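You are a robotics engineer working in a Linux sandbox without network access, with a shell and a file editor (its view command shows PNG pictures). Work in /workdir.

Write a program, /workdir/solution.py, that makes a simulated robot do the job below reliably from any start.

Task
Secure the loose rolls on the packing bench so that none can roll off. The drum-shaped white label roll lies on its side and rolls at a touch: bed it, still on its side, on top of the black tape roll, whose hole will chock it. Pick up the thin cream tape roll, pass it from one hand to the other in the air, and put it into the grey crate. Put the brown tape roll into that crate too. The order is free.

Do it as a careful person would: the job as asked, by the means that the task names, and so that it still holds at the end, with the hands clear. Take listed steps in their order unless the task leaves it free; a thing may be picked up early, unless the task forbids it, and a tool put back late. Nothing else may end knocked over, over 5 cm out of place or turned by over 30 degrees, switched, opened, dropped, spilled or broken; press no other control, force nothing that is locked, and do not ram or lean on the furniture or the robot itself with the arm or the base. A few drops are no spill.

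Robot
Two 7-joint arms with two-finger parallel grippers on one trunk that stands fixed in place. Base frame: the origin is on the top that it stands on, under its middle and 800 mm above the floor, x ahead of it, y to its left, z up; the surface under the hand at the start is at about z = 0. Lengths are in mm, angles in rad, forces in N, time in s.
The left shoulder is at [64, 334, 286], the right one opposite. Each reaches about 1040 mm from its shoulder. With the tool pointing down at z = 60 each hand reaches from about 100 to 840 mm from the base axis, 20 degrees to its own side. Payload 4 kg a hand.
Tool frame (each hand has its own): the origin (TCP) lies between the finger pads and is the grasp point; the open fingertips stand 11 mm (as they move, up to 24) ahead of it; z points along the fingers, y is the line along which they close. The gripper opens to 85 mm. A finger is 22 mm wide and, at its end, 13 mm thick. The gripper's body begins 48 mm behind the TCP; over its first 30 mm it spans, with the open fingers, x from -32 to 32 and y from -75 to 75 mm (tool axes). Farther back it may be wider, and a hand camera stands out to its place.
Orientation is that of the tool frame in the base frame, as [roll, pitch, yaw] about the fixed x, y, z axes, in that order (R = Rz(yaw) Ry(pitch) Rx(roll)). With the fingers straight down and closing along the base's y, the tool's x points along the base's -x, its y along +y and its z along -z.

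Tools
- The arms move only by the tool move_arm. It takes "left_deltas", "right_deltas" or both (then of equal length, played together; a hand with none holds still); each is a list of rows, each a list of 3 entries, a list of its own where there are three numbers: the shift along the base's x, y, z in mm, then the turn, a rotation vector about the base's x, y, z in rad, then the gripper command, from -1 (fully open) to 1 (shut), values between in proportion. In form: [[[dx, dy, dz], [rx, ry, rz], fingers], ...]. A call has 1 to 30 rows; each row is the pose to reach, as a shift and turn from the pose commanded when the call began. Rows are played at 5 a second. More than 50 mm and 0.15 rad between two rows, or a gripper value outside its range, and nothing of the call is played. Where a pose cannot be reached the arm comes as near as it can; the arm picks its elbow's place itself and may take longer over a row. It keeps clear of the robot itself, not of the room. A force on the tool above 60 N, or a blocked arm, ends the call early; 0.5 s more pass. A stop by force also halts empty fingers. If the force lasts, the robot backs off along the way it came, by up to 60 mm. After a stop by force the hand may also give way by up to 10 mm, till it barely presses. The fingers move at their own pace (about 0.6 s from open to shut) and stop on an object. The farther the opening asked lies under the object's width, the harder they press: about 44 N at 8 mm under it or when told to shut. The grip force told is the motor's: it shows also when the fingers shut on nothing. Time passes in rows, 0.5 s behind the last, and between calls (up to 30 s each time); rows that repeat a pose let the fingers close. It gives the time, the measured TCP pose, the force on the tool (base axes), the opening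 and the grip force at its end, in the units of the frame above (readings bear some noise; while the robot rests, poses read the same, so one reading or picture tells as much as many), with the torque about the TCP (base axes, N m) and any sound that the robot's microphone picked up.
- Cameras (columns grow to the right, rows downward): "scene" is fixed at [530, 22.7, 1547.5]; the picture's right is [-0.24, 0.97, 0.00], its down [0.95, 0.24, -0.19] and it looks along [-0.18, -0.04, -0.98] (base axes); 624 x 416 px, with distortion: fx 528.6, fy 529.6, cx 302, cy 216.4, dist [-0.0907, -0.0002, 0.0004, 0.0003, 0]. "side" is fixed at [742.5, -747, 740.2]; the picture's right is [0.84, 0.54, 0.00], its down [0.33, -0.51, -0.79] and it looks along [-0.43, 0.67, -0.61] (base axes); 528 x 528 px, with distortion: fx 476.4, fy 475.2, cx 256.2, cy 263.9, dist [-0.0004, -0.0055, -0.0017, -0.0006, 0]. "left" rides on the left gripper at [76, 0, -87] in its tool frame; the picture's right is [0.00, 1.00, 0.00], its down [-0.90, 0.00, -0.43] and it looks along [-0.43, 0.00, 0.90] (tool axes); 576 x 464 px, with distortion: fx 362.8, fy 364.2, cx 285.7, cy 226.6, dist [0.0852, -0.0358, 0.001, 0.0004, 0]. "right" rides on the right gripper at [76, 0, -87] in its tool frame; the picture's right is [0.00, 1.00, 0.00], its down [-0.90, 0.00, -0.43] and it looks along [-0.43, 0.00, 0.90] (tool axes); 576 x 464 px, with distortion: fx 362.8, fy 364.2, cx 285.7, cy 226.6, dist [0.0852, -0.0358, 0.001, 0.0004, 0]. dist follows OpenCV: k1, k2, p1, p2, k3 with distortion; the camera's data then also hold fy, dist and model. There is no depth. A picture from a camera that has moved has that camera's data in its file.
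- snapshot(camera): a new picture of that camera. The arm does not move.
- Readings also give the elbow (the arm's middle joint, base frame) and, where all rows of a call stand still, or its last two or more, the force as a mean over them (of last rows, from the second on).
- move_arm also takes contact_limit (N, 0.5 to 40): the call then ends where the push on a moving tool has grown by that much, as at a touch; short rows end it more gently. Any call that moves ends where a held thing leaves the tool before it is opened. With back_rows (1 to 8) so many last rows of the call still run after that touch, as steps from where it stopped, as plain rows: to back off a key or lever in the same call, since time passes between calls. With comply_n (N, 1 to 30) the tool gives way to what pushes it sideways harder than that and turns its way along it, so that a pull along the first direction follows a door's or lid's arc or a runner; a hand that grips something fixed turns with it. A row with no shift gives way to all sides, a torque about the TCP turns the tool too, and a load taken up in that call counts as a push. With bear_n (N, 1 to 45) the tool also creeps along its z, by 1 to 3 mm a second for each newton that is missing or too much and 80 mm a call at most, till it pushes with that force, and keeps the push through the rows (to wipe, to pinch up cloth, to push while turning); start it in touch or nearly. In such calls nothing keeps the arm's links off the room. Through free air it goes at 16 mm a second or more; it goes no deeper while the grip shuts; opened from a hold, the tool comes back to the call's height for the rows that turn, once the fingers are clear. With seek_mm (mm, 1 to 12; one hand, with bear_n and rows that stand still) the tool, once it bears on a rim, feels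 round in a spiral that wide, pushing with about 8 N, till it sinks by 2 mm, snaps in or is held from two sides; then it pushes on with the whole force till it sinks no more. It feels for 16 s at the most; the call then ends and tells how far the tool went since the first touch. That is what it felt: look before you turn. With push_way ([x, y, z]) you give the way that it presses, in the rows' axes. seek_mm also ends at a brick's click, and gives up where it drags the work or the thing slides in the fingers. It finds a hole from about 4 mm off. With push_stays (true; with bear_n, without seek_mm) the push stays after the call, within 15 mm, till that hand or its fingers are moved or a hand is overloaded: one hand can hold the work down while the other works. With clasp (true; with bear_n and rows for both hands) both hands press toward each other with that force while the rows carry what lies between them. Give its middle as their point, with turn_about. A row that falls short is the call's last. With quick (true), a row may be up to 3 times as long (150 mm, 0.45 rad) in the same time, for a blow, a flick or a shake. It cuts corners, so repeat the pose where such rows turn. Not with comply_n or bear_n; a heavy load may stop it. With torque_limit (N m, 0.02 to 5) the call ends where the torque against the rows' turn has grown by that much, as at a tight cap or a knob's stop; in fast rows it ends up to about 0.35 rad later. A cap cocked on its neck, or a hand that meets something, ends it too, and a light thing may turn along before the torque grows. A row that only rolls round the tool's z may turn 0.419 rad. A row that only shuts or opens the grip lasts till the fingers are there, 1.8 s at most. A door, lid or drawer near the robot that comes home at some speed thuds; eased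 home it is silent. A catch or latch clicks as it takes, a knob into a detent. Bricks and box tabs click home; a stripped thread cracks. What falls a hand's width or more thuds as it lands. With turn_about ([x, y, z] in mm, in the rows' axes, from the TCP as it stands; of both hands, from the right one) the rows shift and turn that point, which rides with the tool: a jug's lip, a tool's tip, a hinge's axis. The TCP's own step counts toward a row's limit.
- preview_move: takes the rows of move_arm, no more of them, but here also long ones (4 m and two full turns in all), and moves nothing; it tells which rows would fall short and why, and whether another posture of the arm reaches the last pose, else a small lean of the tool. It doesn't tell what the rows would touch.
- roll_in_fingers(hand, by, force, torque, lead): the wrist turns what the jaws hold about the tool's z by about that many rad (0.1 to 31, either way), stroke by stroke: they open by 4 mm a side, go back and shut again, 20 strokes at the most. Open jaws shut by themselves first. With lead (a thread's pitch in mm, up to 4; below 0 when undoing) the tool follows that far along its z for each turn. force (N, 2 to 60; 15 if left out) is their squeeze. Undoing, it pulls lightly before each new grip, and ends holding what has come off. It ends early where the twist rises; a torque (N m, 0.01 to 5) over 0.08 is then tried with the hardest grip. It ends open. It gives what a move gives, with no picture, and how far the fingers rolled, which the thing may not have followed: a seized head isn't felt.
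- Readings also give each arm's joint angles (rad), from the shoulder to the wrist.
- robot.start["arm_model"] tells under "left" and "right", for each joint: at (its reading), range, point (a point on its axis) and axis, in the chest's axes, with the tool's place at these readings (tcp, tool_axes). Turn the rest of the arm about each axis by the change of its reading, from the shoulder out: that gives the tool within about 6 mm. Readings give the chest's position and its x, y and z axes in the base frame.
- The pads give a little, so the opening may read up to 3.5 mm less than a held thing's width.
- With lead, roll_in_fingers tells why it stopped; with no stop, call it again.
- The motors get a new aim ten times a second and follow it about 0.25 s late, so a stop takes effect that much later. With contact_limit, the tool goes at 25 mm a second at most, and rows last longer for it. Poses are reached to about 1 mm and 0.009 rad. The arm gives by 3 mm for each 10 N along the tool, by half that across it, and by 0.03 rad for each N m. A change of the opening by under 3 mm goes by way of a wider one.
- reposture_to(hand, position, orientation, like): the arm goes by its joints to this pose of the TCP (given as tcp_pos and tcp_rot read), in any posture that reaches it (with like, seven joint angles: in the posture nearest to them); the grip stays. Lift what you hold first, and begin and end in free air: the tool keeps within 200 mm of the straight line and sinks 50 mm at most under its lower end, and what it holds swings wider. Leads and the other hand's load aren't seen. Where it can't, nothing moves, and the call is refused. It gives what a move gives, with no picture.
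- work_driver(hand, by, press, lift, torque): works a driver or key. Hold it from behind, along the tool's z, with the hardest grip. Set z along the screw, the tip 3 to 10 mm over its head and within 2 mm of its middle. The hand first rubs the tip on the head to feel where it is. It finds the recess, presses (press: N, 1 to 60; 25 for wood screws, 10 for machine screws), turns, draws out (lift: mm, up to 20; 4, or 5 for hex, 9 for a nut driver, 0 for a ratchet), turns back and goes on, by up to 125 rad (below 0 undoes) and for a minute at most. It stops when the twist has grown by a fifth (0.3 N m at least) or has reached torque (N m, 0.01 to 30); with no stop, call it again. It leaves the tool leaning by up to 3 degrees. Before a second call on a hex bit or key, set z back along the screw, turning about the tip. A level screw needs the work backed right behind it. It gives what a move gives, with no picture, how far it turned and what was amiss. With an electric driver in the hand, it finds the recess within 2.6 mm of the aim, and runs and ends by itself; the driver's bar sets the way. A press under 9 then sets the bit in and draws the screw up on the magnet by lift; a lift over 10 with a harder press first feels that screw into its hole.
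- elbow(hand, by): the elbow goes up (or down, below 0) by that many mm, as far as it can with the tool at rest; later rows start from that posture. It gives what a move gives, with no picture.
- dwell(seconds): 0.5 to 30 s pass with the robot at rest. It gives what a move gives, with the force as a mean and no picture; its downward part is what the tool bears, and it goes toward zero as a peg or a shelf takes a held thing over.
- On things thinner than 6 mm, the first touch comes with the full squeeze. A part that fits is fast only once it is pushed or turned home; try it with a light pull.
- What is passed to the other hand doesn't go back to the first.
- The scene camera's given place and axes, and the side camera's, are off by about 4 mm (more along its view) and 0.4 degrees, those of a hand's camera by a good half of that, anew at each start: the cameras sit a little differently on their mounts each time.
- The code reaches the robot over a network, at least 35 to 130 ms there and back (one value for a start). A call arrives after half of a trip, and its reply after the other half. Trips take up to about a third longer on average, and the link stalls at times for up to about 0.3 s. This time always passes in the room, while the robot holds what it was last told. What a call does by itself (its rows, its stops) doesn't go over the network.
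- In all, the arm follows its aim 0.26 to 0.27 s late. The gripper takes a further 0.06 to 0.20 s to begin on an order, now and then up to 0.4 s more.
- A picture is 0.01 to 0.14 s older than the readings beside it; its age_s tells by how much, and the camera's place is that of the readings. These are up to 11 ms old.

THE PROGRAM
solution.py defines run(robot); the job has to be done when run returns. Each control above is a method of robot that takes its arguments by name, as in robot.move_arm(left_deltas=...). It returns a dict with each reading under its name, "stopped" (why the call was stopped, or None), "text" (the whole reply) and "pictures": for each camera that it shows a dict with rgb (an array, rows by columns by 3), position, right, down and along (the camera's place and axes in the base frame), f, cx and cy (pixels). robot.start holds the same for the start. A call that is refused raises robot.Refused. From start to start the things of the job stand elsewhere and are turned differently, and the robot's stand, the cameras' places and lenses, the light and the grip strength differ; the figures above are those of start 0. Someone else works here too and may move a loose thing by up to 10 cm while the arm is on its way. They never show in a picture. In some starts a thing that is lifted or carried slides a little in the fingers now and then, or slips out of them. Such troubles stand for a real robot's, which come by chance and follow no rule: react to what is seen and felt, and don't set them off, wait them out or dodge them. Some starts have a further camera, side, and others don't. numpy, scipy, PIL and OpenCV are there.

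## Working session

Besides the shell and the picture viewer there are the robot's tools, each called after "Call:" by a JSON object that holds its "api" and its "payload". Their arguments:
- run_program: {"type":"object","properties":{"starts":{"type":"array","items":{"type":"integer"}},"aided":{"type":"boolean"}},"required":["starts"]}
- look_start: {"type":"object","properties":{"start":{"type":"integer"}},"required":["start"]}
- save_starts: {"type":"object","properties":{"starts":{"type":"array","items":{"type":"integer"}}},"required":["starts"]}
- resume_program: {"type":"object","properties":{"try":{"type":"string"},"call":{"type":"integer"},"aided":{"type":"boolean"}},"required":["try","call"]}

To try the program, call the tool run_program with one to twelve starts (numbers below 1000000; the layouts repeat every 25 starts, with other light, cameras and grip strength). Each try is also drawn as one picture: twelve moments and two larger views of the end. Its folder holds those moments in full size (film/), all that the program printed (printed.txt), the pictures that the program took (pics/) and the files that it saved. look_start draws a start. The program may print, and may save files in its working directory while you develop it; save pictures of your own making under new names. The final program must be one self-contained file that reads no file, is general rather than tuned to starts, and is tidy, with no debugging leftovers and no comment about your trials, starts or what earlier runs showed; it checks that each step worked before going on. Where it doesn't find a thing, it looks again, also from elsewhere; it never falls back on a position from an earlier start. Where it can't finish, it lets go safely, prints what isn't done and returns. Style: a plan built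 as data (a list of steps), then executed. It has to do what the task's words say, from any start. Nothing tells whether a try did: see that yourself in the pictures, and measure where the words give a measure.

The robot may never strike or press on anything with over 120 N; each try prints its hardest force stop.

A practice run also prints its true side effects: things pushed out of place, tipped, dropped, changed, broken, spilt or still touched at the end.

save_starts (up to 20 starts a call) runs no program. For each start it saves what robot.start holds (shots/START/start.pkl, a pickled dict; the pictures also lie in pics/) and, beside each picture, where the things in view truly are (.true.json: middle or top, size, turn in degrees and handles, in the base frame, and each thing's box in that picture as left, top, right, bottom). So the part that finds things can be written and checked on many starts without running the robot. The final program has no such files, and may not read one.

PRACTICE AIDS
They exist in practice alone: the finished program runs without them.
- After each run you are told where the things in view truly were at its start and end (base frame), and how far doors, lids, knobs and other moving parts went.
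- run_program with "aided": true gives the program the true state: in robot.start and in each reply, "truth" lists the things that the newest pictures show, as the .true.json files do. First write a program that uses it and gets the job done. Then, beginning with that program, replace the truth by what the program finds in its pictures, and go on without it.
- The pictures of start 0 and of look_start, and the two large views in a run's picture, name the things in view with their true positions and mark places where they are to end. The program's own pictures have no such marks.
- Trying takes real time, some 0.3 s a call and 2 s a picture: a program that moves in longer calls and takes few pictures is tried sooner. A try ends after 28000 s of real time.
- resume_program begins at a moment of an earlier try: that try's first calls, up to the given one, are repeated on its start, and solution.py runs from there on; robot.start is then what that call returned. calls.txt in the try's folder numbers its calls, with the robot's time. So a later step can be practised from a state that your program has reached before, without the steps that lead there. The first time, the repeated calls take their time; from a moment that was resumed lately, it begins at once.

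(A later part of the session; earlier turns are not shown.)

```bash
cd /workdir/dev && cat p3_arm.py p4_cell.py
```

```text
# ---------------------------------------------------------------------------- arm and hand

OPEN = 85.0
# Angles kept from the joints' ends, by choice and at the least; the third keeps the elbow up.
ROOMY = np.array([0.45, 0.3, 2.35, 0.08, 0.45, 0.12, 0.45])
TIGHT = np.array([0.1, 0.1, 1.85, 0.03, 0.1, 0.05, 0.1])
SWIVELS = (0.0, 0.5, -0.5)  # twists of the upper arm that are tried


def fingertip(opening):
    """How far the fingertips stand ahead of the TCP."""
    return np.sqrt(57.0 ** 2 - (opening / 2 - 5.2) ** 2) - 32.1


def finger_balls(opening):
    """Spheres (x, y, z, radius) that cover the fingers, in tool axes."""
    half, tip = opening / 2, fingertip(opening)
    pad = [(5, half + 6, tip - z, 6.5) for z in (6.5, 15, 24, 33)]
    return np.array([(sx * x, sy * y, z, r) for (x, y, z, r), sx, sy in product(pad, (-1, 1), (-1, 1))])


def body_balls(opening):
    """Spheres that cover the finger links, the gripper's body, its camera and the wrist."""
    half, tip = opening / 2, fingertip(opening)
    joint, root = np.array([half + 23, tip - 51]), np.array([57.0 + 0.06 * opening, -66 - 0.22 * opening])
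    links = [(7, half + 9, tip - 45, 9)] + [(6, *(joint + s * (root - joint)), 11) for s in (0, 0.33, 0.67, 1)]
    links += [(8, 36, -82, 24), (8, 12, -82, 24)]
    paired = [(sx * x, sy * y, z, r) for (x, y, z, r), sx, sy in product(links, (-1, 1), (-1, 1))]
    mounted = [(83, y, -100, 21) for y in (-6, 6)] + [(52, 0, -115, 16)] + [(55, y, -152, 23) for y in (-26, 0, 26)]
    mounted += [(-39, y, z, 17) for y, z in product((-10, 10), (-94, -112))]
    wrist = [(0, 0, -z, 43) for z in (112, 140, 170, 200, 230, 260)] + [(0, 0, -305, 60)]
    return np.array(paired + mounted + wrist)


def carried(balls, poses):
    """Spheres given in tool axes, placed at each of some poses."""
    poses = np.reshape(poses, (-1, 4, 4))
    centres = np.einsum("pij,bj->pbi", poses[:, :3, :3], balls[:, :3]) + poses[:, None, :3, 3]
    return np.column_stack([centres.reshape(-1, 3), np.tile(balls[:, 3], len(poses))])


class Arm:
    """The kinematics of one arm."""

    def __init__(self, start, side):
        model = start["arm_model"][side]
        chest = make_pose(start["chest position"], np.array(start["chest axes"]).T)
        self.zero, self.range = np.array(model["at"]), np.array(model["range"])
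        self.points = transform(chest, np.array(model["point"]))
        self.axes = unit(np.array(model["axis"]) @ chest[:3, :3].T)
        self.tool = chest @ make_pose(model["tcp"], np.array(model["tool_axes"]).T)
        self.wrist = np.linalg.norm(self.points[5] - self.tool[:3, 3])

    def forward(self, joints):
        """The tool's pose, a point on each joint's axis, and the axes."""
        turn, shift = np.eye(3), np.zeros(3)
        points, axes = np.empty((2, 7, 3))
        for i, change in enumerate(joints - self.zero):
            points[i], axes[i] = turn @ self.points[i] + shift, turn @ self.axes[i]
            turn = turn @ rotation(self.axes[i] * change)
            shift = points[i] - turn @ self.points[i]
        return make_pose(shift, turn) @ self.tool, points, axes

    def _step(self, joints, goal, drift):
        pose, points, axes = self.forward(joints)
        jacobian = np.vstack([np.cross(axes, pose[:3, 3] - points).T / 1000, axes.T])
        error = np.append((goal[:3, 3] - pose[:3, 3]) / 1000, rotvec(goal[:3, :3] @ pose[:3, :3].T))
        change = drift + jacobian.T @ np.linalg.solve(jacobian @ jacobian.T + 1e-5 * np.eye(6),
                                                      error - jacobian @ drift)
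        return joints + change * min(1.0, 0.4 / max(np.abs(change).max(), 1e-9)), np.linalg.norm(error)

    def room(self, joints):
        return np.minimum(joints - self.range[:, 0], self.range[:, 1] - joints)

    def follow(self, joints, poses, margin):
        """The postures that the controller goes through along poses, or None if one is out of reach."""
        postures = []
        for pose in poses:
            for _ in range(3):
                joints, error = self._step(joints, pose, np.zeros(7))
            if error > 0.002 or np.any(self.room(joints) < margin):
                return None
            postures.append(joints)
        return postures

    def posture(self, pose, swivel):
        """An elbow-up posture for a pose, with the upper arm twisted by about this angle."""
        out = backed(pose, self.wrist)[:3, 3] - self.points[0]
        joints = np.array([np.arctan2(out[1], out[0]) * self.axes[0, 2], 0.5, 0, 1.5, 0, 1.1, 0])
        for strength in [0.5] * 30 + [0.0] * 3:
            joints, _ = self._step(joints, pose, strength * (swivel - joints[2]) * np.eye(7)[2])
        return (joints + np.pi) % TURN - np.pi

    def stretch(self, pose):
        """Distance from the shoulder to the wrist."""
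        return np.linalg.norm(backed(pose, self.wrist)[:3, 3] - self.points[1])

    def spans(self, pose):
        return 262 < self.stretch(pose) < 722

    def leaned(self, pose, angle):
        """The pose with its fingers tipped away from the shoulder."""
        hinge = unit(np.cross(pose[:3, 3] - self.points[1], UP))
        return make_pose(pose[:3, 3], rotation(angle * hinge) @ pose[:3, :3])

    def lifted(self, pose, height):
        """The pose raised to at least this height, leaned if the arm would have to stretch out."""
        if height <= pose[2, 3]:
            return pose
        poses = [self.leaned(shifted(pose, (height - pose[2, 3]) * UP), lean * DEG) for lean in (0, 10, 20, 30)]
        return next((pose for pose in poses if self.stretch(pose) < 695), poses[-1])

    def balls(self, joints):
        """Spheres that cover the upper arm and the forearm."""
        points = self.forward(joints)[1]
        centres = np.concatenate([np.linspace(points[1], points[3], 8), np.linspace(points[3], points[5], 7)[1:]])
        return np.column_stack([centres, np.full(len(centres), 60.0)])

    def column(self):
        """Spheres that cover the arm's fixed foot."""
        return np.array([[*self.points[0, :2], z, 55.0] for z in np.linspace(0, self.points[1, 2], 7)])


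# ---------------------------------------------------------------------------- moving


class Setback(Exception):
    """Something went wrong that a fresh look and another try may mend."""


class Hand:
    """One arm with its gripper and camera, and what it holds (in tool axes)."""

    def __init__(self, start, side):
        self.side, self.arm = side, Arm(start, side)
        outward = np.sign(self.arm.points[0, 1])
        self.home = tool_pose([410, 400 * outward, 485], X * outward, -UP)
        self.outlook = make_pose(self.home[:3, 3], rotation(35 * DEG * outward * X) @ self.home[:3, :3])
        self.asked, self.load, self.width = OPEN, None, 0.0
        self.camera_offset, self.white = np.zeros(3), None
        self.read(start)

    def read(self, reply):
        axes = Rotation.from_euler("xyz", reply[f"{self.side}_tcp_rot"]).as_matrix()
        self.pose = make_pose(reply[f"{self.side}_tcp_pos"], axes)
        self.joints = np.array(reply[f"{self.side}_joint angles"], float)
        self.opening = float(reply[f"{self.side}_opening"])

    def row(self, pose):
        """The row of move_arm that leads to a pose."""
        return [(pose[:3, 3] - self.pose[:3, 3]).tolist(), rotvec(pose[:3, :3] @ self.pose[:3, :3].T).tolist(),
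                1 - 2 * self.asked / OPEN]

    def shape(self, opening):
        """Spheres that cover the hand and its load, in tool axes."""
        return np.vstack([finger_balls(opening), body_balls(opening)] + ([self.load.balls()] if self.load else []))

    def balls(self):
        """Spheres that cover the hand and the whole arm as they stand."""
        hand = carried(np.vstack([finger_balls(self.opening), body_balls(self.opening)]), self.pose)
        return np.vstack([hand, self.arm.balls(self.joints), self.arm.column()])

    def parked(self):
        return close(self.pose, self.home, 10, 5 * DEG)

    def held(self):
        """The load in the base frame."""
        return self.load and self.load.moved(self.pose)


@dataclass(eq=False)
class Option:
    """A pose to travel to, with the poses that the hand must be able to go through from there."""
    cost: float
    hand: Hand
    poses: list
    opening: float = OPEN  # taken on arrival, if the hand is empty


class Mover:
    """Plans and plays moves that keep clear of what is known."""
    CRUISE, HIGH = 290.0, 440.0
    MAST = np.array([[*point, 60.0] for point in np.linspace([0, 0, 0], [-120, 0, 900], 16)])

    def __init__(self, robot):
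        self.robot = robot
        self.hands = self.left, self.right = Hand(robot.start, "left"), Hand(robot.start, "right")
        self.rolls, self.crate, self.carton = {}, None, None
        self.origins, self.last_place = {}, {}  # where a roll belongs if it is put back, and where it was lost
        self.doubt = 0  # grows with setbacks in a row, so that other options get their turn
        self.random = np.random.default_rng(0)

    def other(self, hand):
        return self.left if hand is self.right else self.right

    def nearest(self, point):
        return sorted(self.hands, key=lambda hand: np.linalg.norm(hand.arm.points[0] - point))

    def holder(self, kind):
        return next((hand for hand in self.hands if hand.load and hand.load.kind is kind), None)

    def floor(self, point):
        return Crate.FLOOR if self.crate and self.crate.outside(point, Crate.INNER) < 0 else 0.0

    def clearance(self, hand, balls, poses=np.eye(4), skip=None):
        """For each pose, the least distance from these spheres to the things and to the rest of the robot."""
        placed = carried(balls, poses)
        points = placed[:, :3]
        other = self.other(hand)
        robot = np.vstack([other.balls(), self.MAST])
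        distance = (cdist(points, robot[:, :3]) - robot[:, 3]).min(1)
        rolls = [roll for roll in (other.held(), *self.rolls.values()) if roll and roll.kind is not skip]
        for solid in filter(None, [self.crate, self.carton, *rolls]):
            distance = np.minimum(distance, solid.distance(points))
        return (distance - placed[:, 3]).reshape(-1, len(balls)).min(1)

    # ---- playing

    def take(self, reply):
        """Takes in the readings of a reply; a held roll that has left the fingers is a setback."""
        for hand in self.hands:
            hand.read(reply)
        for hand in self.hands:
            if hand.load and hand.opening < hand.width - 5:
                hand.read(self.robot.dwell(seconds=1))
                if hand.opening < 8:
                    roll, hand.load = hand.held(), None
                    self.last_place[roll.kind] = roll.centre
                    if BLACK in self.rolls:  # the fall may shove it
                        self.origins.setdefault(BLACK, self.rolls[BLACK].centre * [1, 1, 0])
                    self.set_fingers(hand, hand.width + 10)
                    raise Setback(f"the {roll.kind.name} slipped out of the {hand.side} hand")
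                hand.width = hand.opening
        return reply

    def wait(self, seconds):
        self.take(self.robot.dwell(seconds=seconds))

    def play(self, hand, poses, **limits):
        """Moves through poses; tells whether a touch or a stop ended it early."""
        for first in range(0, len(poses), 30):
            part = poses[first:first + 30]
            rows = {f"{hand.side}_deltas": [hand.row(pose) for pose in part]}
            if self.take(self.robot.move_arm(**rows, **limits))["stopped"]:
                return True
            if not close(hand.pose, part[-1], 8, 4 * DEG):
                raise Setback(f"the {hand.side} arm fell short")
        return False

    def move(self, hand, *corners, step=30.0):
        if self.play(hand, through([hand.pose, *corners], step)):
            raise Setback(f"the {hand.side} arm was stopped")

    def feel(self, hand, *corners, force=4.0, step=4.0):
        """Moves slowly until a touch; tells whether there was one."""
        return self.play(hand, through([hand.pose, *corners], step), contact_limit=force)

    def set_fingers(self, hand, opening):
        hand.asked = float(np.clip(opening, 0, OPEN))
        self.play(hand, [hand.pose])

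    def lift(self, hand):
        """Raises the hand a little, on the line that keeps it and its load farthest from the things."""
        def line(way):
            return [shifted(hand.pose, distance * way) for distance in (10, 20, 50, 80)]

        def merit(way):
            room = self.clearance(hand, hand.shape(hand.opening), np.array(line(way)))
            return np.minimum(room, 28).sum() + 100 * way[2]

        ways = [UP] + [unit(UP + slope * heading(i * TURN / 8)) for slope, i in product((0.25, 0.55), range(8))]
        ways = [way for way in ways if hand.arm.follow(hand.joints, line(way), 0.03)] + [-hand.pose[:3, 2]]
        _, first, _, last = line(max(ways, key=merit))
        self.move(hand, first, step=8.0)
        self.move(hand, last, step=20.0)

    def _travel(self, hand, route):
        """Plays a route: lists of poses, and (pose, posture) pairs that are reached by the joints."""
        for leg in route:
            if isinstance(leg, tuple):
                pose, joints = leg
                reply = self.robot.reposture_to(hand=hand.side, position=pose[:3, 3].tolist(), like=joints.tolist(),
                                                orientation=roll_pitch_yaw(pose[:3, :3]).tolist())
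                stopped = self.take(reply)["stopped"]
            else:
                stopped = self.play(hand, leg)
            if stopped:
                raise Setback(f"the {hand.side} arm was stopped on its way")

    # ---- planning

    def choose(self, options, purpose):
        """Travels to the cheapest option that can be reached, and returns it."""
        trials = [(option.cost + extra + 8 * self.doubt * self.random.random(), option, margin, planners)
                  for option in options if all(map(option.hand.arm.spans, option.poses))
                  for extra, margin, planners in ((0, ROOMY, [self._by_line]), (3, ROOMY, [self._by_joints]),
                                                  (22, TIGHT, [self._by_line, self._by_joints]))]
        for _, option, margin, planners in sorted(trials, key=lambda trial: trial[0])[:1200]:
            hand, goal = option.hand, option.poses[0]
            if not any(self._onward(option, hand.arm.posture(goal, swivel), margin) for swivel in SWIVELS):
                continue
            for route in chain.from_iterable(planner(option, margin) for planner in planners):
                with suppress(self.robot.Refused):
                    self._travel(hand, route)
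                    if not hand.load and abs(hand.asked - option.opening) > 1:
                        self.set_fingers(hand, option.opening)
                    return option
                break
        for hand in {option.hand for option in options}:
            if self.clearance(hand, hand.shape(hand.opening), hand.pose)[0] < 25:
                self.lift(hand)
        raise Setback(f"no clear way to {purpose}")

    def park(self, hand):
        if not hand.parked():
            self.choose([Option(0, hand, [hand.home])], "the rest pose")

    def withdraw(self):
        for hand in self.hands:
            self.park(hand)

    def _legs(self, hand, corners, spin=0.0):
        """Straight legs through corners; the extra turn is made on the one that turns most."""
        pairs = [(a, b) for a, b in zip(corners, corners[1:]) if not close(a, b, 0.5, 0.005)]
        turning = max(pairs, key=lambda pair: gap(*pair)[::-1], default=None)
        return [between(*pair, 30.0 if hand.load else 42.0, spin * (pair is turning)) for pair in pairs]

    def _hand_free(self, hand, poses, margin):
        """Whether hand and load keep their distance on the way; over its ends, what they have there will do."""
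        poses = np.array(poses)
        room = self.clearance(hand, hand.shape(hand.opening), poses)
        gone, to_go = cdist(poses[[0, -1], :2, 3], poses[:, :2, 3])
        needed = np.minimum(room[0] - 1 + gone / 4, max(room[-1] - 1, 2) + to_go / 4)
        return np.all(room >= np.minimum(needed, 15 if margin is ROOMY else 6))

    def _arm_free(self, hand, postures):
        links = np.vstack([hand.arm.balls(joints) for joints in postures[::-2]])
        return self.clearance(hand, links)[0] > 10 and links[:, 2].min() > 170

    def _onward(self, option, joints, margin):
        """Whether the arm can go through the option's poses from this posture."""
        postures = option.hand.arm.follow(joints, option.poses[:1] + through(option.poses, 50.0), margin)
        return bool(postures) and self._arm_free(option.hand, postures)

    def _by_line(self, option, margin):
        """Routes of straight lines, directly or over the things."""
        hand, arm, start, goal = option.hand, option.hand.arm, option.hand.pose, option.poses[0]
        yaw = rotvec(goal[:3, :3] @ start[:3, :3].T)[2]
        spins = [0.0] + [-TURN * np.sign(yaw)] * bool(abs(yaw) > 2.0)
        for spin, height in product(spins, (0, self.CRUISE, self.HIGH)):
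            legs = self._legs(hand, [start, arm.lifted(start, height), arm.lifted(goal, height), goal], spin)
            poses = [start] + sum(legs, [])
            if self._hand_free(hand, poses, margin):
                postures = arm.follow(hand.joints, poses, np.minimum(margin, arm.room(hand.joints) - 0.05))
                if (postures and self._arm_free(hand, postures) and self._onward(option, postures[-1], margin)
                        and self._previewed(hand, poses + through(option.poses))):
                    yield legs

    def _by_joints(self, option, margin):
        """Routes that rise, swing the joints to an elbow-up posture, and sink."""
        hand, arm, goal = option.hand, option.hand.arm, option.poses[0]
        for height, swivel in product((self.CRUISE + 40, self.HIGH), SWIVELS):
            before, after = arm.lifted(hand.pose, height), arm.lifted(goal, height)
            up, down = self._legs(hand, [hand.pose, before]), self._legs(hand, [after, goal])
            arrival = arm.posture(after, swivel)
            rising = arm.follow(hand.joints, [hand.pose] + sum(up, []), 0.0)
            sinking = arm.follow(arrival, [after] + sum(down, []), margin)
            if rising and sinking and self._onward(option, sinking[-1], margin):
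                postures = rising + list(np.linspace(rising[-1], arrival, 30)) + sinking
                poses = np.array([arm.forward(joints)[0] for joints in postures])
                swing = poses[len(rising):-len(sinking), :3, 3]
                direct = (cdist(swing, np.linspace(swing[0], swing[-1], 30)).min(1).max() < 180
                          and swing[:, 2].min() > swing[[0, -1], 2].min() - 40)
                if direct and self._hand_free(hand, poses, margin) and self._arm_free(hand, postures):
                    yield up + [(after, arrival)] + down

    def _previewed(self, hand, poses):
        """Whether the robot itself finds these poses within reach."""
        rows, turn = [], np.zeros(3)
        for index in np.unique(np.linspace(0, len(poses) - 1, 30).astype(int)):
            shift, plain, fingers = hand.row(poses[index])
            turns = [plain + k * TURN * unit(np.array(plain)) for k in (0, -1, 1)]
            turn = turns[np.linalg.norm(turns - turn, axis=1).argmin()]
            rows.append([shift, turn.tolist(), fingers])
        with suppress(self.robot.Refused):
            return "fall short" not in self.robot.preview_move(**{f"{hand.side}_deltas": rows})["text"]
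        return False
```

```bash
cd /workdir/dev && cat p5_look.py probe.py
```

```text
# ---------------------------------------------------------------------------- looking

FOUND, SURE = 0.3, 0.4  # least score of a fit that is believed, and of one that needs no second search
BENCH = np.array([450.0, 0.0]), np.array([450.0, 700.0])  # middle and half sizes of the region searched
LOOKOUTS = [(x, y) for y, x in product((-200, 150, -500, 500), (450, 200, 700))]  # they cover that region
NEARBY = 130.0  # a roll that has been moved is first searched for within this distance


def rest_tilt(kind):
    return np.pi / 2 if kind is LABEL else 0.0


def believed(fit):
    return fit if fit and fit.score > FOUND else None


class Observer(Mover):
    """Keeps what is known about the rolls, the crate and the carton up to date."""

    def picture(self, camera):
        return self.robot.snapshot(camera=camera)["pictures"][camera]

    def view(self, hand, picture=None):
        """A hand camera's view, less what its fingers cover."""
        fingers = np.vstack([finger_balls(hand.opening), body_balls(hand.opening)[:20]]) + [0, 0, 0, 3]
        return View(picture or self.picture(hand.side), carried(fingers, hand.pose), hand.white,
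                    hand.pose[:3, :3] @ hand.camera_offset)

    def scene(self):
        return View(self.picture("scene"), np.vstack([hand.balls() for hand in self.hands] + [self.MAST]))

    def calibrate(self, hand):
        """Measures where the camera sits and how the bench looks in it; returns its view."""
        for shift in (0, 60, -60):
            if shift:
                self.move(hand, shifted(hand.home, shift * X))
            picture = self.picture(hand.side)
            offset, score = camera_offset(View(picture), hand.pose, OPEN)
            if score > FOUND:
                hand.camera_offset = offset
                break
        view = self.view(hand, picture)
        hand.white = view.white
        return view

    # ---- reading a view

    def resting(self, roll):
        """The roll laid exactly on its floor, if it very nearly lies so."""
        for axis in (UP, unit(roll.axis * [1, 1, 0])):
            level = replace(roll, axis=axis)
            height = self.floor(roll.centre) + level.drop
            if abs(axis @ roll.axis) > np.cos(4 * DEG) and -12 < roll.centre[2] - height < 8:
                return replace(level, centre=np.append(roll.centre[:2], height))
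        return roll

    def possible(self, roll):
        """Whether a fit lies neither in the bench, nor in the crate's wall, nor in another roll that is seen."""
        balls = roll.balls()
        solids = [self.crate] + [other for other in self.rolls.values() if other.kind is not roll.kind and other.score]
        room = [np.mean(np.sort(solid.distance(balls[:, :3]) - balls[:, 3])[:4]) for solid in solids]
        return roll.centre[2] - roll.drop > -12 and min(room) > -8

    def spot(self, view, kind, middle, reach, thorough=False):
        """The roll in a view, lying as usual or, if need be, in any other way."""
        def likeliest(fits):
            return believed(best(filter(self.possible, fits)))

        fit = likeliest(search_roll(view, kind, middle, reach, rest_tilt(kind)))
        if thorough and kind is not BLACK and not (fit and fit.score > SURE):
            others = [*product(np.linspace(0, np.pi / 2, 5), (3.0, 33.0)), (0.0, Crate.HEIGHT)]
            odd = likeliest(chain.from_iterable(search_roll(view, kind, middle, reach, tilt, floor, free=True)
                                                for tilt, floor in others))
            fit = odd if odd and odd.score > (fit.score if fit else FOUND) + 0.04 else fit
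        return fit and self.resting(fit)

    def in_sight(self, view, roll):
        points = roll.balls()[:, :3]
        covered = any(other.distance(points + 30 * UP).min() < 0 for other in self.rolls.values()
                      if other.centre[2] > roll.centre[2] + 20)
        return not covered and np.mean(view.shows(points) & ~self.crate.hides(view.position, points)) > 0.8

    def refit(self, view, roll, needed=0.6):
        """The fit at the known place; a roll that rests on its floor is taken to keep its tilt."""
        loose = self.resting(roll) is roll
        return fit_roll(view, roll, 3.0, 3.0 if loose else 1.5, 4 * DEG * loose, needed)

    def refresh(self, view, skip=None):
        """Corrects the places of the crate and of the rolls that this view shows well."""
        if view.shows(crate_outline(self.crate.centre[None], self.crate.axis[None], 10)[0]).mean() > 0.4:
            fit = believed(fit_crate(view, self.crate, 3.0, needed=0.4))
            self.crate = fit or believed(search_crate(view, self.crate.centre[:2], NEARBY)) or self.crate
        for kind, roll in list(self.rolls.items()):
            if kind is not skip and self.in_sight(view, roll):
                fit = believed(self.refit(view, roll)) or self.spot(view, kind, roll.centre[:2], NEARBY)
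                self.rolls[kind] = self.resting(fit or replace(roll, score=0.0))

    def locate(self, view, roll, needed=0.6):
        """A close look at a roll that is expected here or nearby; it is a setback if it is gone."""
        self.refresh(view, skip=roll.kind)
        fit = self.refit(view, roll, needed)
        if fit.score < SURE:
            fit = believed(best([fit, self.spot(view, roll.kind, roll.centre[:2], NEARBY, fit.score < FOUND)]))
        if not fit:
            self.forget(roll.kind)
            raise Setback(f"the {roll.kind.name} is not where it was seen")
        self.rolls[roll.kind] = self.resting(fit)
        return self.rolls[roll.kind]

    def sight(self, view, roll, needed=0.6):
        """A close look at a roll; it is a setback if it is not in its known place."""
        fit = self.locate(view, roll, needed)
        if not fit.near(roll, 10, 8 * DEG):
            raise Setback(f"the {roll.kind.name} has moved")
        return fit

    def in_air(self, view, roll):
        """A held roll's fit, which may have slid in the fingers; None if it is not seen."""
        fits = []
        for shift, tip in ((2.5, 3), (7.0, 9), (12.0, 18)):
            fits.append(fit_roll(view, roll, shift, shift, tip * DEG, needed=0.35))
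            if fits[-1].score > SURE:
                break
        return believed(best(fits))

    def check_load(self, hand):
        """Measures how the load lies in the fingers; returns the view past it."""
        view = self.view(hand)
        fit = self.in_air(view, hand.held())
        if fit:
            hand.load = fit.moved(np.linalg.inv(hand.pose))
        return view.past(hand.held())

    # ---- searching

    def look_with(self, hand, target, distance, ahead=-17 * DEG, side=0 * X):
        """A view of a point from above and rather from one side, with the point at this angle from the tool's z."""
        seen = np.array([76 + distance * np.sin(ahead), 0, distance * np.cos(ahead) - 87])
        options = []
        for yaw, lean in product(np.arange(0, TURN, 30 * DEG), (0, 20, -20, 40)):
            centred = hand.arm.leaned(tool_pose(target, heading(yaw), -UP), lean * DEG)
            pose = shifted(centred, -centred[:3, :3] @ seen)
            cost = 0.5 * abs(lean) + 4 * gap(pose, hand.pose)[1] - 30 * pose[:3, 0] @ side
            options.append(Option(cost, hand, [pose]))
        self.choose(options, "a lookout")
        self.wait(1)
        return self.view(hand)

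    def sweep(self, targets):
        """Views of these places from the nearest empty hand that gets there."""
        for target in (np.array([place[0], place[1], 0.0]) for place in targets):
            for hand in (hand for hand in self.nearest(target) if not hand.load):
                with suppress(Setback):
                    self.park(self.other(hand))
                    yield self.look_with(hand, target, 600.0)
                    break

    def find_crate(self, scene):
        hint = search_crate(scene, *BENCH)
        for view in self.sweep(([hint.centre] if hint else []) + LOOKOUTS):
            self.crate = believed(search_crate(view, *BENCH))
            if self.crate:
                return
        raise Setback("the crate was not found")

    def look_into_crate(self):
        for view in self.sweep([self.crate.centre]):
            self.refresh(view)
            return view
        raise Setback("no clear way to look into the crate")

    def _sightings(self, kind):
        """Fits, or None, from where a roll was last, where the scene camera takes it to be, and all over."""
        def scan(targets):
            for target in targets:
                for view in self.sweep([target]):
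                    self.refresh(view)
                    yield best([self.spot(view, kind, *BENCH), self.spot(view, kind, target[:2], 220.0, thorough=True)])

        if kind in self.last_place:
            yield from scan([self.last_place[kind]])
        self.withdraw()
        distant = self.spot(self.scene(), kind, *BENCH, thorough=True)
        yield from scan(([distant.centre] if distant else []) + LOOKOUTS)

    def find(self, kind):
        """The roll's place, searched for from several sides if it is not known."""
        if kind not in self.rolls:
            self.wait(2)
            fit = next(filter(None, self._sightings(kind)), None)
            if not fit:
                raise Setback(f"the {kind.name} was not found")
            self.rolls[kind] = fit
        return self.rolls[kind]

    def forget(self, kind):
        if kind in self.rolls:
            self.last_place[kind] = self.rolls.pop(kind).centre




# ======== development probe ========
import pickle as _pk, time as _tm, builtins as _bi, traceback as _tb
np.set_printoptions(precision=1, suppress=True, linewidth=170)
_NAMES={CREAM:'masking tape',BROWN:'parcel tape roll',BLACK:'duct tape',LABEL:'label roll'}
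_LOG=[]
def _log(*a): _LOG.append(' '.join(str(x) for x in a)); open('log.txt','a').write(_LOG[-1]+'\n')
def print(*a):
    _log(*a)
    if 'setback' in a[0] or 'done' in a[0]: _bi.print(*a)
class _Spy:
    def __init__(s,r):
        s.r=r; s.start=r.start; s.Refused=r.Refused; s.truth={}; s.n=0; s.last=r.start; s.t=0; s.note(r.start); s.work=None
        _pk.dump(dict(r.start),open('start.pkl','wb'))
    def note(s,rep):
        if 'clock' in rep: s.last=rep; s.t=rep['clock']
        for x in rep.get('truth') or []:
            if 'cardboard' in x['name']: continue
            o=s.truth.get(x['name']); s.truth[x['name']]=x
            held=s.n and s.work and any(h.load and _NAMES[h.load.kind]==x['name'] for h in s.work.hands)
            if o and not held and 'size' in x and np.linalg.norm(np.subtract(o['centre'],x['centre']))>(3 if x['name'] in _NAMES.values() else 1.5): _log(f'      T {s.t} #{s.n} {x["name"]} {o["centre"]} -> {x["centre"]} yaw {x["yaw"]} tilt {x["tilt"]}')
    def __getattr__(s,name):
        f=getattr(s.r,name)
        def g(**k):
            s.n+=1
            try: rep=f(**k)
            except s.Refused as e: _log('      REFUSED',name,e); raise
            s.note(rep)
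            if name=='snapshot':
                w=s.work
                _pk.dump(dict(pic={a:b for a,b in rep['pictures'][k['camera']].items()},truth=rep.get('truth'),cam=k['camera'],by=[x.name for x in _tb.extract_stack()[-7:-1]],
                    hands={h.side:dict(pose=h.pose,opening=h.opening,joints=h.joints,off=h.camera_offset,white=h.white,load=h.load and (h.load.kind.name,h.load.centre,h.load.axis)) for h in w.hands},
                    rolls={q.name:(r.centre,r.axis) for q,r in w.rolls.items()},crate=w.crate and (w.crate.centre,w.crate.axis)),open(f's{s.n:03d}_{k["camera"]}.pkl','wb'))
            elif name in('move_arm','reposture_to'):
                h=k.get('hand') or ('left' if 'left_deltas' in k else 'right')
                _log(f'      m #{s.n} t{s.t} {name[:4]} {h[0]} {np.array(rep[h+"_tcp_pos"]).round().astype(int)} o{rep[h+"_opening"]} F{np.array(rep[h+"_contact_force"])} q{np.array(rep[h+"_joint angles"])}',(rep['stopped'] or '')[:75],[f'{a}:{b}' for a,b in rep.items() if 'sound' in a or 'hear' in a or 'micro' in a] or '')
            elif name=='preview_move' and 'short' in rep['text']: _log('      preview',rep['text'][:200])
            return rep
        return g
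def _err(spy,fit):
    t=spy.truth.get(_NAMES[fit.kind]); 
    return f'{fit.kind.name[:5]} s{fit.score:.2f} c{fit.centre} tilt{fit.tilt/DEG:.1f} yaw{np.degrees(np.arctan2(fit.axis[1],fit.axis[0]))%180:.0f}'+(f' ERR{fit.centre-t["centre"]} T({t["yaw"]%180:.0f},{t["tilt"]})' if t and spy.start.get('truth') else '')
def _wrap(cls,name,show):
    f=getattr(cls,name)
    def g(self,*a,**k):
        t=_tm.process_time(); r=f(self,*a,**k); show(self,r,_tm.process_time()-t,a); return r
    setattr(cls,name,g)
for _n in('spot','in_air','locate'):
    _wrap(Observer,_n,lambda w,r,t,a,n=_n:_log(f'    {n} #{w.robot.n} {t:.1f}s',_err(w.robot,r) if r else ('None',getattr(a[1],'kind',a[1]).name)))
_wrap(Observer,'check_load',lambda w,r,t,a:_log(f'    load {a[0].side} {a[0].load.kind.name[:5]} {a[0].load.centre} {np.degrees(a[0].load.axis)}'))
_wrap(Mover,'choose',lambda w,r,t,a:_log(f'    chose {a[1]}: {r.hand.side} cost {r.cost:.0f} {t:.1f}s slant {slant(r.poses[-1])/DEG:.0f} x{r.poses[-1][:3,0]}'))
_wrap(Observer,'find_crate',lambda w,r,t,a:_log(f'    crate s{w.crate.score:.2f}',w.crate.centre,np.degrees(np.arctan2(w.crate.axis[1],w.crate.axis[0])).round(1),w.robot.truth.get('weighing tote',{}).get('centre'),[h.camera_offset for h in w.hands],[h.white for h in w.hands]))
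_init=Worker.__init__
def _i(self,robot): _init(self,robot); robot.work=self
Worker.__init__=_i
_run=run
def run(robot):
    _run(_Spy(robot)); _log('cpu',round(_tm.process_time()))

_fc=find_carton
def find_carton(views):
    c=_fc(views); m=c.reach==0; g=Carton.grid(); _log('    carton',(g[m][:,:2].min(0),g[m][:,:2].max(0),m.sum()) if m.any() else None); np.save('carton.npy',m); return c
```

```bash
cd /workdir/dev && cat p6_job.py
```

```text
# ---------------------------------------------------------------------------- handling

HOVER = 105.0  # distance from a grip at which the first close look is taken
CHOCK = 12.0  # the label roll is longer than the hole is wide: set off by this much, one end sinks into it


@dataclass(eq=False)
class Grip:
    """Where to close on a roll, how wide it is there, and how deep the fingers reach past it."""
    cost: float
    pose: np.ndarray
    width: float
    depth: float

    @property
    def opening(self):
        return min(self.width + 26, OPEN)


def wall_grips(roll):
    """One finger in the hole and one outside, from either face."""
    kind = roll.kind
    inner = np.sqrt(kind.hole ** 2 - 11 ** 2)
    width = kind.radius - inner
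    for face, lean, side in product((1, -1), (0, 14, -14, 28, -28, 42, -42), (1, -1)):
        depth = min(kind.length - 2.5, 32) - 11 * abs(np.sin(lean * DEG))
        for out in circle(0, roll.axis, 1, 24):
            pointing = rotation(lean * DEG * out) @ (-face * roll.axis)
            tips = roll.centre + (inner + width / 2) * out + face * (kind.length / 2 - depth) * roll.axis
            pose = tool_pose(tips - fingertip(width) * pointing, side * out, pointing)
            yield Grip(0.9 * abs(lean), pose, width, depth + 0.2 * abs(lean))


def face_grips(roll):
    """A finger on each face of a tape roll, across its rim."""
    kind = roll.kind
    for out, side in product(circle(0, roll.axis, 1, 24), (1, -1)):
        tips = roll.centre + (kind.radius - 28) * out
        yield Grip(30, tool_pose(tips + fingertip(kind.length) * out, side * roll.axis, -out), kind.length, 28)


def girth_grips(roll):
    """Across the full diameter."""
    leans = [(0, 0), (10, 0), (-10, 0), (20, 0), (-20, 0), (48, -26), (-48, 26)]
    for out, (lean, along), side in product(circle(0, roll.axis, 1, 36), leans, (1, -1)):
        closing = side * np.cross(roll.axis, out)
        pointing = -np.cos(lean * DEG) * out + np.sin(lean * DEG) * roll.axis
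        pose = tool_pose(roll.centre + along * roll.axis + 3 * pointing, closing, pointing)
        yield Grip(0.7 * abs(lean), pose, 2 * roll.kind.radius, 30)


def grips(roll):
    return girth_grips(roll) if roll.kind is LABEL else chain(wall_grips(roll), face_grips(roll))


def slant(pose):
    """Angle of the fingers from straight down."""
    return np.arccos(np.clip(-pose[2, 2], -1, 1))


def tightness(room):
    return 2.0 * np.maximum(0, 22 - room)


def carrying(load, centre, axis, count):
    """The tool poses that put a load's centre and axis here, at steps around that axis."""
    for sign, spin in product((1, -1), np.arange(count) * TURN / count):
        axes = rotation(spin * axis) @ aligning(load.axis, sign * axis)
        yield make_pose(centre - axes @ load.centre, axes)


def attitudes(load):
    """Tool poses, round a load at the origin, in which it may be let go.

    A tape roll that is held by its faces cannot be laid flat: it is let go aslant and tips over.
    """
    tilt = 55 * DEG if load.kind is not LABEL and abs(load.axis[1]) > 0.7 else rest_tilt(load.kind)
    axes = np.cos(tilt) * UP + np.sin(tilt) * heading(np.arange(0, TURN, 30 * DEG if tilt else TURN))
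    return sorted((pose for axis in axes for pose in carrying(load, np.zeros(3), axis, 12)), key=slant)[:24 if tilt else 12]


def chocked(label, black):
    """Whether the label roll lies on its side on the black roll, with one end over the hole."""
    offset = label.centre - black.centre
    along, aside = abs(offset @ unit(label.axis * [1, 1, 0])), abs(offset @ across(label.axis)[0])
    return bool(8 < along < 15.5 and aside < 6 and 52 < offset[2] < 72 and label.tilt > 78 * DEG)


class Worker(Observer):
    """The steps of the job, and what is known to be done."""

    def __init__(self, robot):
        super().__init__(robot)
        self.surveyed = self.inspected = False
        self.receiver = None  # the hand that the cream roll was passed to
        self.placed = set()  # the kinds that were seen to rest at their goals

    def survey(self):
        """Takes both arms to their rest poses, calibrates the cameras and looks the bench over."""
        inner, outer = [], []
        for hand in self.hands:
            self.set_fingers(hand, OPEN)
            self.park(hand)
            inner.append(self.calibrate(hand))
            self.move(hand, hand.outlook)
            outer.append(self.view(hand))
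            self.move(hand, hand.home)
        scene = self.scene()
        self.carton = find_carton([*inner, *outer, scene])
        self.find_crate(scene)
        for kind in KINDS:
            fit = best(self.spot(view, kind, *BENCH) for view in inner)
            if fit:
                self.rolls[kind] = fit
        for kind in KINDS:
            with suppress(Setback):
                self.find(kind)
        self.surveyed = True

    # ---- gripping

    def grip_options(self, hand, roll, candidates):
        """The grips that keep the hand clear, as options with the grip that each stands for."""
        options = {}
        for grip in candidates:
            poses = np.array([backed(grip.pose, distance) for distance in (0, 25, 50, 75, HOVER)])
            if not (hand.arm.spans(poses[0]) and hand.arm.spans(poses[-1])):
                continue
            fingers, body = finger_balls(grip.opening), body_balls(grip.opening)
            low = carried(np.vstack([fingers, finger_balls(grip.width), body]), grip.pose)
            palm = carried(body, grip.pose)
            if ((low[:, 2] - low[:, 3]).min() < self.floor(roll.centre) + 1
                    or (roll.distance(palm[:, :3]) - palm[:, 3]).min() < 1):
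                continue
            room = self.clearance(hand, np.vstack([fingers, body]), poses, skip=roll.kind).min()
            if room > 3:
                cost = grip.cost + tightness(room) + 4 * gap(hand.pose, grip.pose)[1]
                options[Option(cost, hand, [poses[-1], poses[0]], grip.opening)] = grip
        return options

    def close_on(self, hand, roll, grip, sight):
        """From the hover pose: looks, comes nearer, looks again, feels its way in and closes."""
        goal = grip.pose
        for _ in range(2):
            seen = sight(self.view(hand), roll)
            goal, roll = roll.motion_to(seen) @ goal, seen
            self.move(hand, backed(goal, grip.depth + 12), step=20.0)
        if not self.feel(hand, goal):
            self.set_fingers(hand, 0)
            if abs(hand.opening - grip.width) < 6:
                held, miss = roll.moved(np.linalg.inv(hand.pose)), (np.linalg.inv(hand.pose) @ goal)[1, 3]
                hand.load, hand.width = replace(held, centre=held.centre - miss * Y), hand.opening
                return
            self.set_fingers(hand, grip.opening)
        self.move(hand, backed(hand.pose, 70), step=15.0)
        raise Setback(f"the fingers did not get round the {roll.kind.name}")

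    def pick(self, kind):
        roll = self.find(kind)
        self.origins.setdefault(kind, roll.centre * [1, 1, 0])
        candidates = [replace(grip, cost=grip.cost + 0.5 * slant(grip.pose) / DEG)
                      for grip in grips(roll) if slant(grip.pose) < 78 * DEG]
        hands = [hand for hand in self.nearest(roll.centre) if not hand.load]
        if kind is CREAM and self.receiver:
            hands = [self.receiver, self.other(self.receiver)]
        for hand in hands:
            self.park(self.other(hand))
            options = self.grip_options(hand, roll, candidates)
            with suppress(Setback):
                grip = options[self.choose(options, f"the {kind.name}")]
                break
        else:
            self.forget(kind)
            raise Setback(f"no clear way to the {kind.name}")
        self.close_on(hand, roll, grip, self.sight)
        self.forget(kind)
        self.inspected = False
        if kind is CREAM and hand is not self.receiver:
            self.receiver = None
        self.lift(hand)
        self.check_load(hand)

    def hand_over(self):
        """Holds the cream roll upright over the crate, where the other hand takes it by the far side of its wall."""
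        giver = self.holder(CREAM)
        taker = self.other(giver)
        self.park(taker)
        towards = unit(taker.arm.points[0] - giver.arm.points[0])
        options = []
        for ahead, height, yaw in product((0, 70, -70), (330, 390), (0, 20, -20)):
            centre = self.crate.centre + ahead * X - 40 * towards + height * UP
            for pose in carrying(giver.load, centre, rotation(yaw * DEG * UP) @ towards, 12):
                room = self.clearance(giver, giver.shape(giver.opening), pose)[0]
                if pose[:3, 2] @ towards > -0.3 and room > 20:
                    hanging = (pose[2, 3] - height) / 47
                    cost = 0.1 * abs(ahead) + 0.15 * (height - 330) + 0.3 * abs(yaw) - 6 * hanging
                    options.append(Option(cost + 4 * gap(giver.pose, pose)[1], giver, [pose, backed(pose, 70)]))
        self.choose(options, "the hand-over")
        self.check_load(giver)
        roll = giver.held()

        def sight(view, expected):
            fit = self.in_air(view, expected)
            if not fit:
                raise Setback("the cream tape roll is not seen in the other hand")
            giver.load = fit.moved(np.linalg.inv(giver.pose))
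            if not fit.near(expected, 15, 12 * DEG):
                raise Setback("the cream tape roll has slid in the fingers")
            return fit

        facing = [grip for grip in wall_grips(roll) if grip.pose[:3, 2] @ towards < -0.3]
        options = self.grip_options(taker, roll, facing)
        self.close_on(taker, roll, options[self.choose(options, "the held roll")], sight)
        giver.load, self.receiver = None, taker
        self.set_fingers(giver, giver.width + 24)
        self.move(giver, backed(giver.pose, 70), step=15.0)

    # ---- setting down

    def lower(self, hand, goal):
        """Feels the load down to its support; it is a setback if that is not at the expected height."""
        if not self.feel(hand, shifted(goal, -9 * UP), force=3.0) or hand.pose[2, 3] > goal[2, 3] + 12:
            self.move(hand, shifted(hand.pose, 50 * UP), step=15.0)
            raise Setback(f"the {hand.load.kind.name} did not come to rest where expected")

    def release(self, hand):
        roll, hand.load = hand.held(), None
        self.rolls[roll.kind] = self.resting(roll)
        self.set_fingers(hand, hand.width + 22)
        self.move(hand, backed(hand.pose, 24), step=6.0)
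        self.move(hand, backed(hand.pose, 36), step=18.0)

    def set_down(self, hand, spots, headroom, purpose):
        """Sets the load down at the cheapest of some (cost, place) spots, coming from this high above it."""
        def descent(goal):
            return [hand.arm.lifted(goal, goal[2, 3] + headroom), shifted(goal, 60 * UP), goal]

        load, options = hand.load, []
        shape = np.vstack([hand.shape(hand.opening), body_balls(min(hand.opening + 22, OPEN))])
        for (cost, place), attitude in product(spots, attitudes(load)):
            drop = load.moved(attitude).drop
            poses = descent(shifted(attitude, place + (self.floor(place) + drop) * UP))
            if all(map(hand.arm.spans, poses)):
                way = poses[:1] + through(poses, 60.0) + [backed(poses[-1], 60)]
                room = self.clearance(hand, shape, np.array(way)).min()
                cost += 1.5 * max(0, 30 - room) + drop + 0.5 * slant(attitude) / DEG + 4 * gap(hand.pose, poses[0])[1]
                if room > 4:
                    options.append(Option(cost, hand, poses))
        goal = self.choose(options, purpose).poses[-1]
        self.refresh(self.check_load(hand))
        goal = goal @ np.linalg.inv(load.motion_to(hand.load))
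        top, *corners = hand.pose, descent(goal)[1], shifted(goal, 18 * UP)
        if self.clearance(hand, hand.shape(hand.opening), np.array(through([top, *corners, goal]))).min() < 2:
            raise Setback(f"the way down to {purpose} is no longer clear")
        if self.feel(hand, *corners, force=6.0, step=12.0):
            self.move(hand, top, step=15.0)
            raise Setback(f"something is in the way down to {purpose}")
        self.lower(hand, goal)
        self.release(hand)
        self.move(hand, shifted(hand.pose, 60 * UP))

    def put_back(self, kind):
        """Sets a held roll down at or near the place where it first lay."""
        hand, origin = self.holder(kind), self.origins[kind]
        around = [places(origin[:2], 20, 20), places(origin[:2], 120, 60), places(hand.pose[:2, 3], 120, 60)]
        spots = [(np.linalg.norm(place - origin), place) for place in np.vstack(around)]
        self.park(self.other(hand))
        self.set_down(hand, spots, 90.0, "a free place")

    def shoved(self, kind):
        """Whether a roll that is to stay in its place was pushed off it by a fall."""
        return (kind in self.origins and kind in self.rolls
                and np.linalg.norm((self.rolls[kind].centre - self.origins[kind])[:2]) > 42)

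    def stow(self, kind):
        """Sets a tape roll down on a free part of the crate's floor."""
        if self.doubt:
            self.look_into_crate()
        hand, crate = self.holder(kind), self.crate
        self.park(self.other(hand))
        spots = []
        for along, aside in product((-110, -80, -40, 0, 40, 80, 110), (-60, -30, 0, 30, 60)):
            place = crate.centre + along * crate.axis + aside * np.cross(UP, crate.axis)
            spots.append((0.05 * abs(abs(along) - 80) + 0.05 * abs(aside), place))
        self.set_down(hand, spots, Crate.HEIGHT + 45, "the crate's floor")
        with suppress(Setback):
            self.locate(self.view(hand), self.rolls[kind])
        self.check_stowed(kind)

    def check_stowed(self, kind):
        self.placed.discard(kind)
        if not self.crate.contains(self.find(kind)):
            raise Setback(f"the {kind.name} is not in the crate")
        self.placed.add(kind)

    def bed(self):
        """Lays the label roll on the black roll so that one end sinks into the hole."""
        black, hand = self.rolls[BLACK], self.holder(LABEL)
        if black.tilt > 10 * DEG:
            self.forget(BLACK)
            raise Setback("the black tape roll does not lie flat")
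        self.park(self.other(hand))
        load, options = hand.load, []
        for axis in heading(np.arange(0, TURN, 15 * DEG)):
            centre = black.centre + (BLACK.length / 2 + LABEL.radius) * UP + CHOCK * axis
            for goal in (pose for pose in carrying(load, centre, axis, 36) if slant(pose) < 52 * DEG):
                poses = [shifted(goal, 40 * UP), goal, backed(goal, 60)]
                room = self.clearance(hand, hand.shape(OPEN), np.array(poses), skip=BLACK).min()
                hides_black = goal[:3, 0] @ axis > 0
                cost = 0.6 * slant(goal) / DEG + 25 * hides_black + tightness(room) + 4 * gap(hand.pose, goal)[1]
                if room > 3:
                    options.append(Option(cost, hand, poses))
        goal = self.choose(options, "the black tape roll").poses[1]
        for height in (18, 10):
            seen = self.sight(self.check_load(hand), black, needed=0.15)
            goal = black.motion_to(seen) @ goal @ np.linalg.inv(load.motion_to(hand.load))
            black, load = seen, hand.load
            self.move(hand, shifted(goal, height * UP), step=10.0)
        self.lower(hand, goal)
        try:
            black = self.sight(self.check_load(hand), black, needed=0.15)
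            if not chocked(hand.held(), black):
                raise Setback("the label roll is not over the hole")
        except Setback:
            self.move(hand, shifted(hand.pose, 40 * UP), step=10.0)
            raise
        self.release(hand)
        self.check_bed(hand)

    def check_bed(self, hand):
        """Looks whether the label roll lies chocked on the black roll, and stays so."""
        self.placed.discard(LABEL)
        label, black = self.rolls[LABEL], self.rolls[BLACK]
        sunk_end = unit((black.centre - label.centre) * [1, 1, 0])
        view = self.look_with(hand, label.centre, 260.0, -24 * DEG, sunk_end)
        label = self.locate(view, label)
        black = self.locate(view.past(label), black, needed=0.25)
        if not chocked(label, black):
            raise Setback("the label roll lies askew on the black roll")
        self.placed.add(LABEL)

    # ---- ending

    def inspect(self):
        """Looks once more at all that was put away."""
        view = self.look_into_crate()
        for kind in self.placed - {LABEL}:
            if not believed(self.refit(view, self.rolls[kind])):
                self.forget(kind)
            self.check_stowed(kind)
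        if LABEL in self.placed:
            hand = self.nearest(self.rolls[LABEL].centre)[0]
            self.park(self.other(hand))
            self.check_bed(hand)
        self.inspected = True

    def let_go(self):
        for hand in self.hands:
            if hand.load:
                self.put_back(hand.load.kind)


# ---------------------------------------------------------------------------- the plan


@dataclass
class Step:
    """One step of the plan; it is taken when it is the first one whose result does not hold."""
    part: str
    name: str
    action: Callable
    holds: Callable
    tries: int = 9


def make_plan(work):
    def in_hand(kind):
        return lambda: work.holder(kind) or kind in work.placed

    def placed(kind):
        return lambda: kind in work.placed

    return [
        Step("all", "look the bench over", work.survey, lambda: work.surveyed, 3),
        Step("cream", "pick up the cream tape roll", lambda: work.pick(CREAM), in_hand(CREAM)),
        Step("cream", "pass the cream tape roll to the other hand", work.hand_over, lambda: work.receiver),
        Step("cream", "put the cream tape roll into the crate", lambda: work.stow(CREAM), placed(CREAM)),
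        Step("brown", "pick up the brown tape roll", lambda: work.pick(BROWN), in_hand(BROWN)),
        Step("brown", "put the brown tape roll into the crate", lambda: work.stow(BROWN), placed(BROWN)),
        Step("black", "put the black tape roll back", lambda: work.put_back(BLACK), lambda: not work.holder(BLACK)),
        Step("label", "find the black tape roll", lambda: work.find(BLACK), lambda: BLACK in work.rolls, 4),
        Step("label", "pick up the label roll", lambda: work.pick(LABEL), in_hand(LABEL)),
        Step("black", "pick up the shoved black tape roll", lambda: work.pick(BLACK),
             lambda: LABEL in work.placed or not work.shoved(BLACK), 3),
        Step("label", "bed the label roll on the black tape roll", work.bed, placed(LABEL)),
        Step("check", "check the result", work.inspect, lambda: work.inspected, 5),
        Step("clear", "take the hands clear", work.withdraw, lambda: all(map(Hand.parked, work.hands)), 5),
    ]


def attempt(work, action):
    """Runs an action and tells whether it went through."""
    try:
        action()
        work.doubt = 0
    except (Setback, work.robot.Refused) as trouble:
        print(f"  setback: {trouble}")
        work.doubt += 1
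    return not work.doubt


def run(robot):
    work = Worker(robot)
    plan, given_up = make_plan(work), set()
    while "all" not in given_up:
        step = next((step for step in plan if step.part not in given_up and not step.holds()), None)
        if step is None:
            break
        if step.tries:
            step.tries -= 1
            print(step.name)
            attempt(work, step.action)
        else:
            given_up.add(step.part)
        if step.part in given_up or work.doubt == 4:
            any(attempt(work, work.let_go) for _ in range(4))
    undone = [step.name for step in plan if not step.holds()]
    print("not done: " + "; ".join(undone) if undone else "all done")
```

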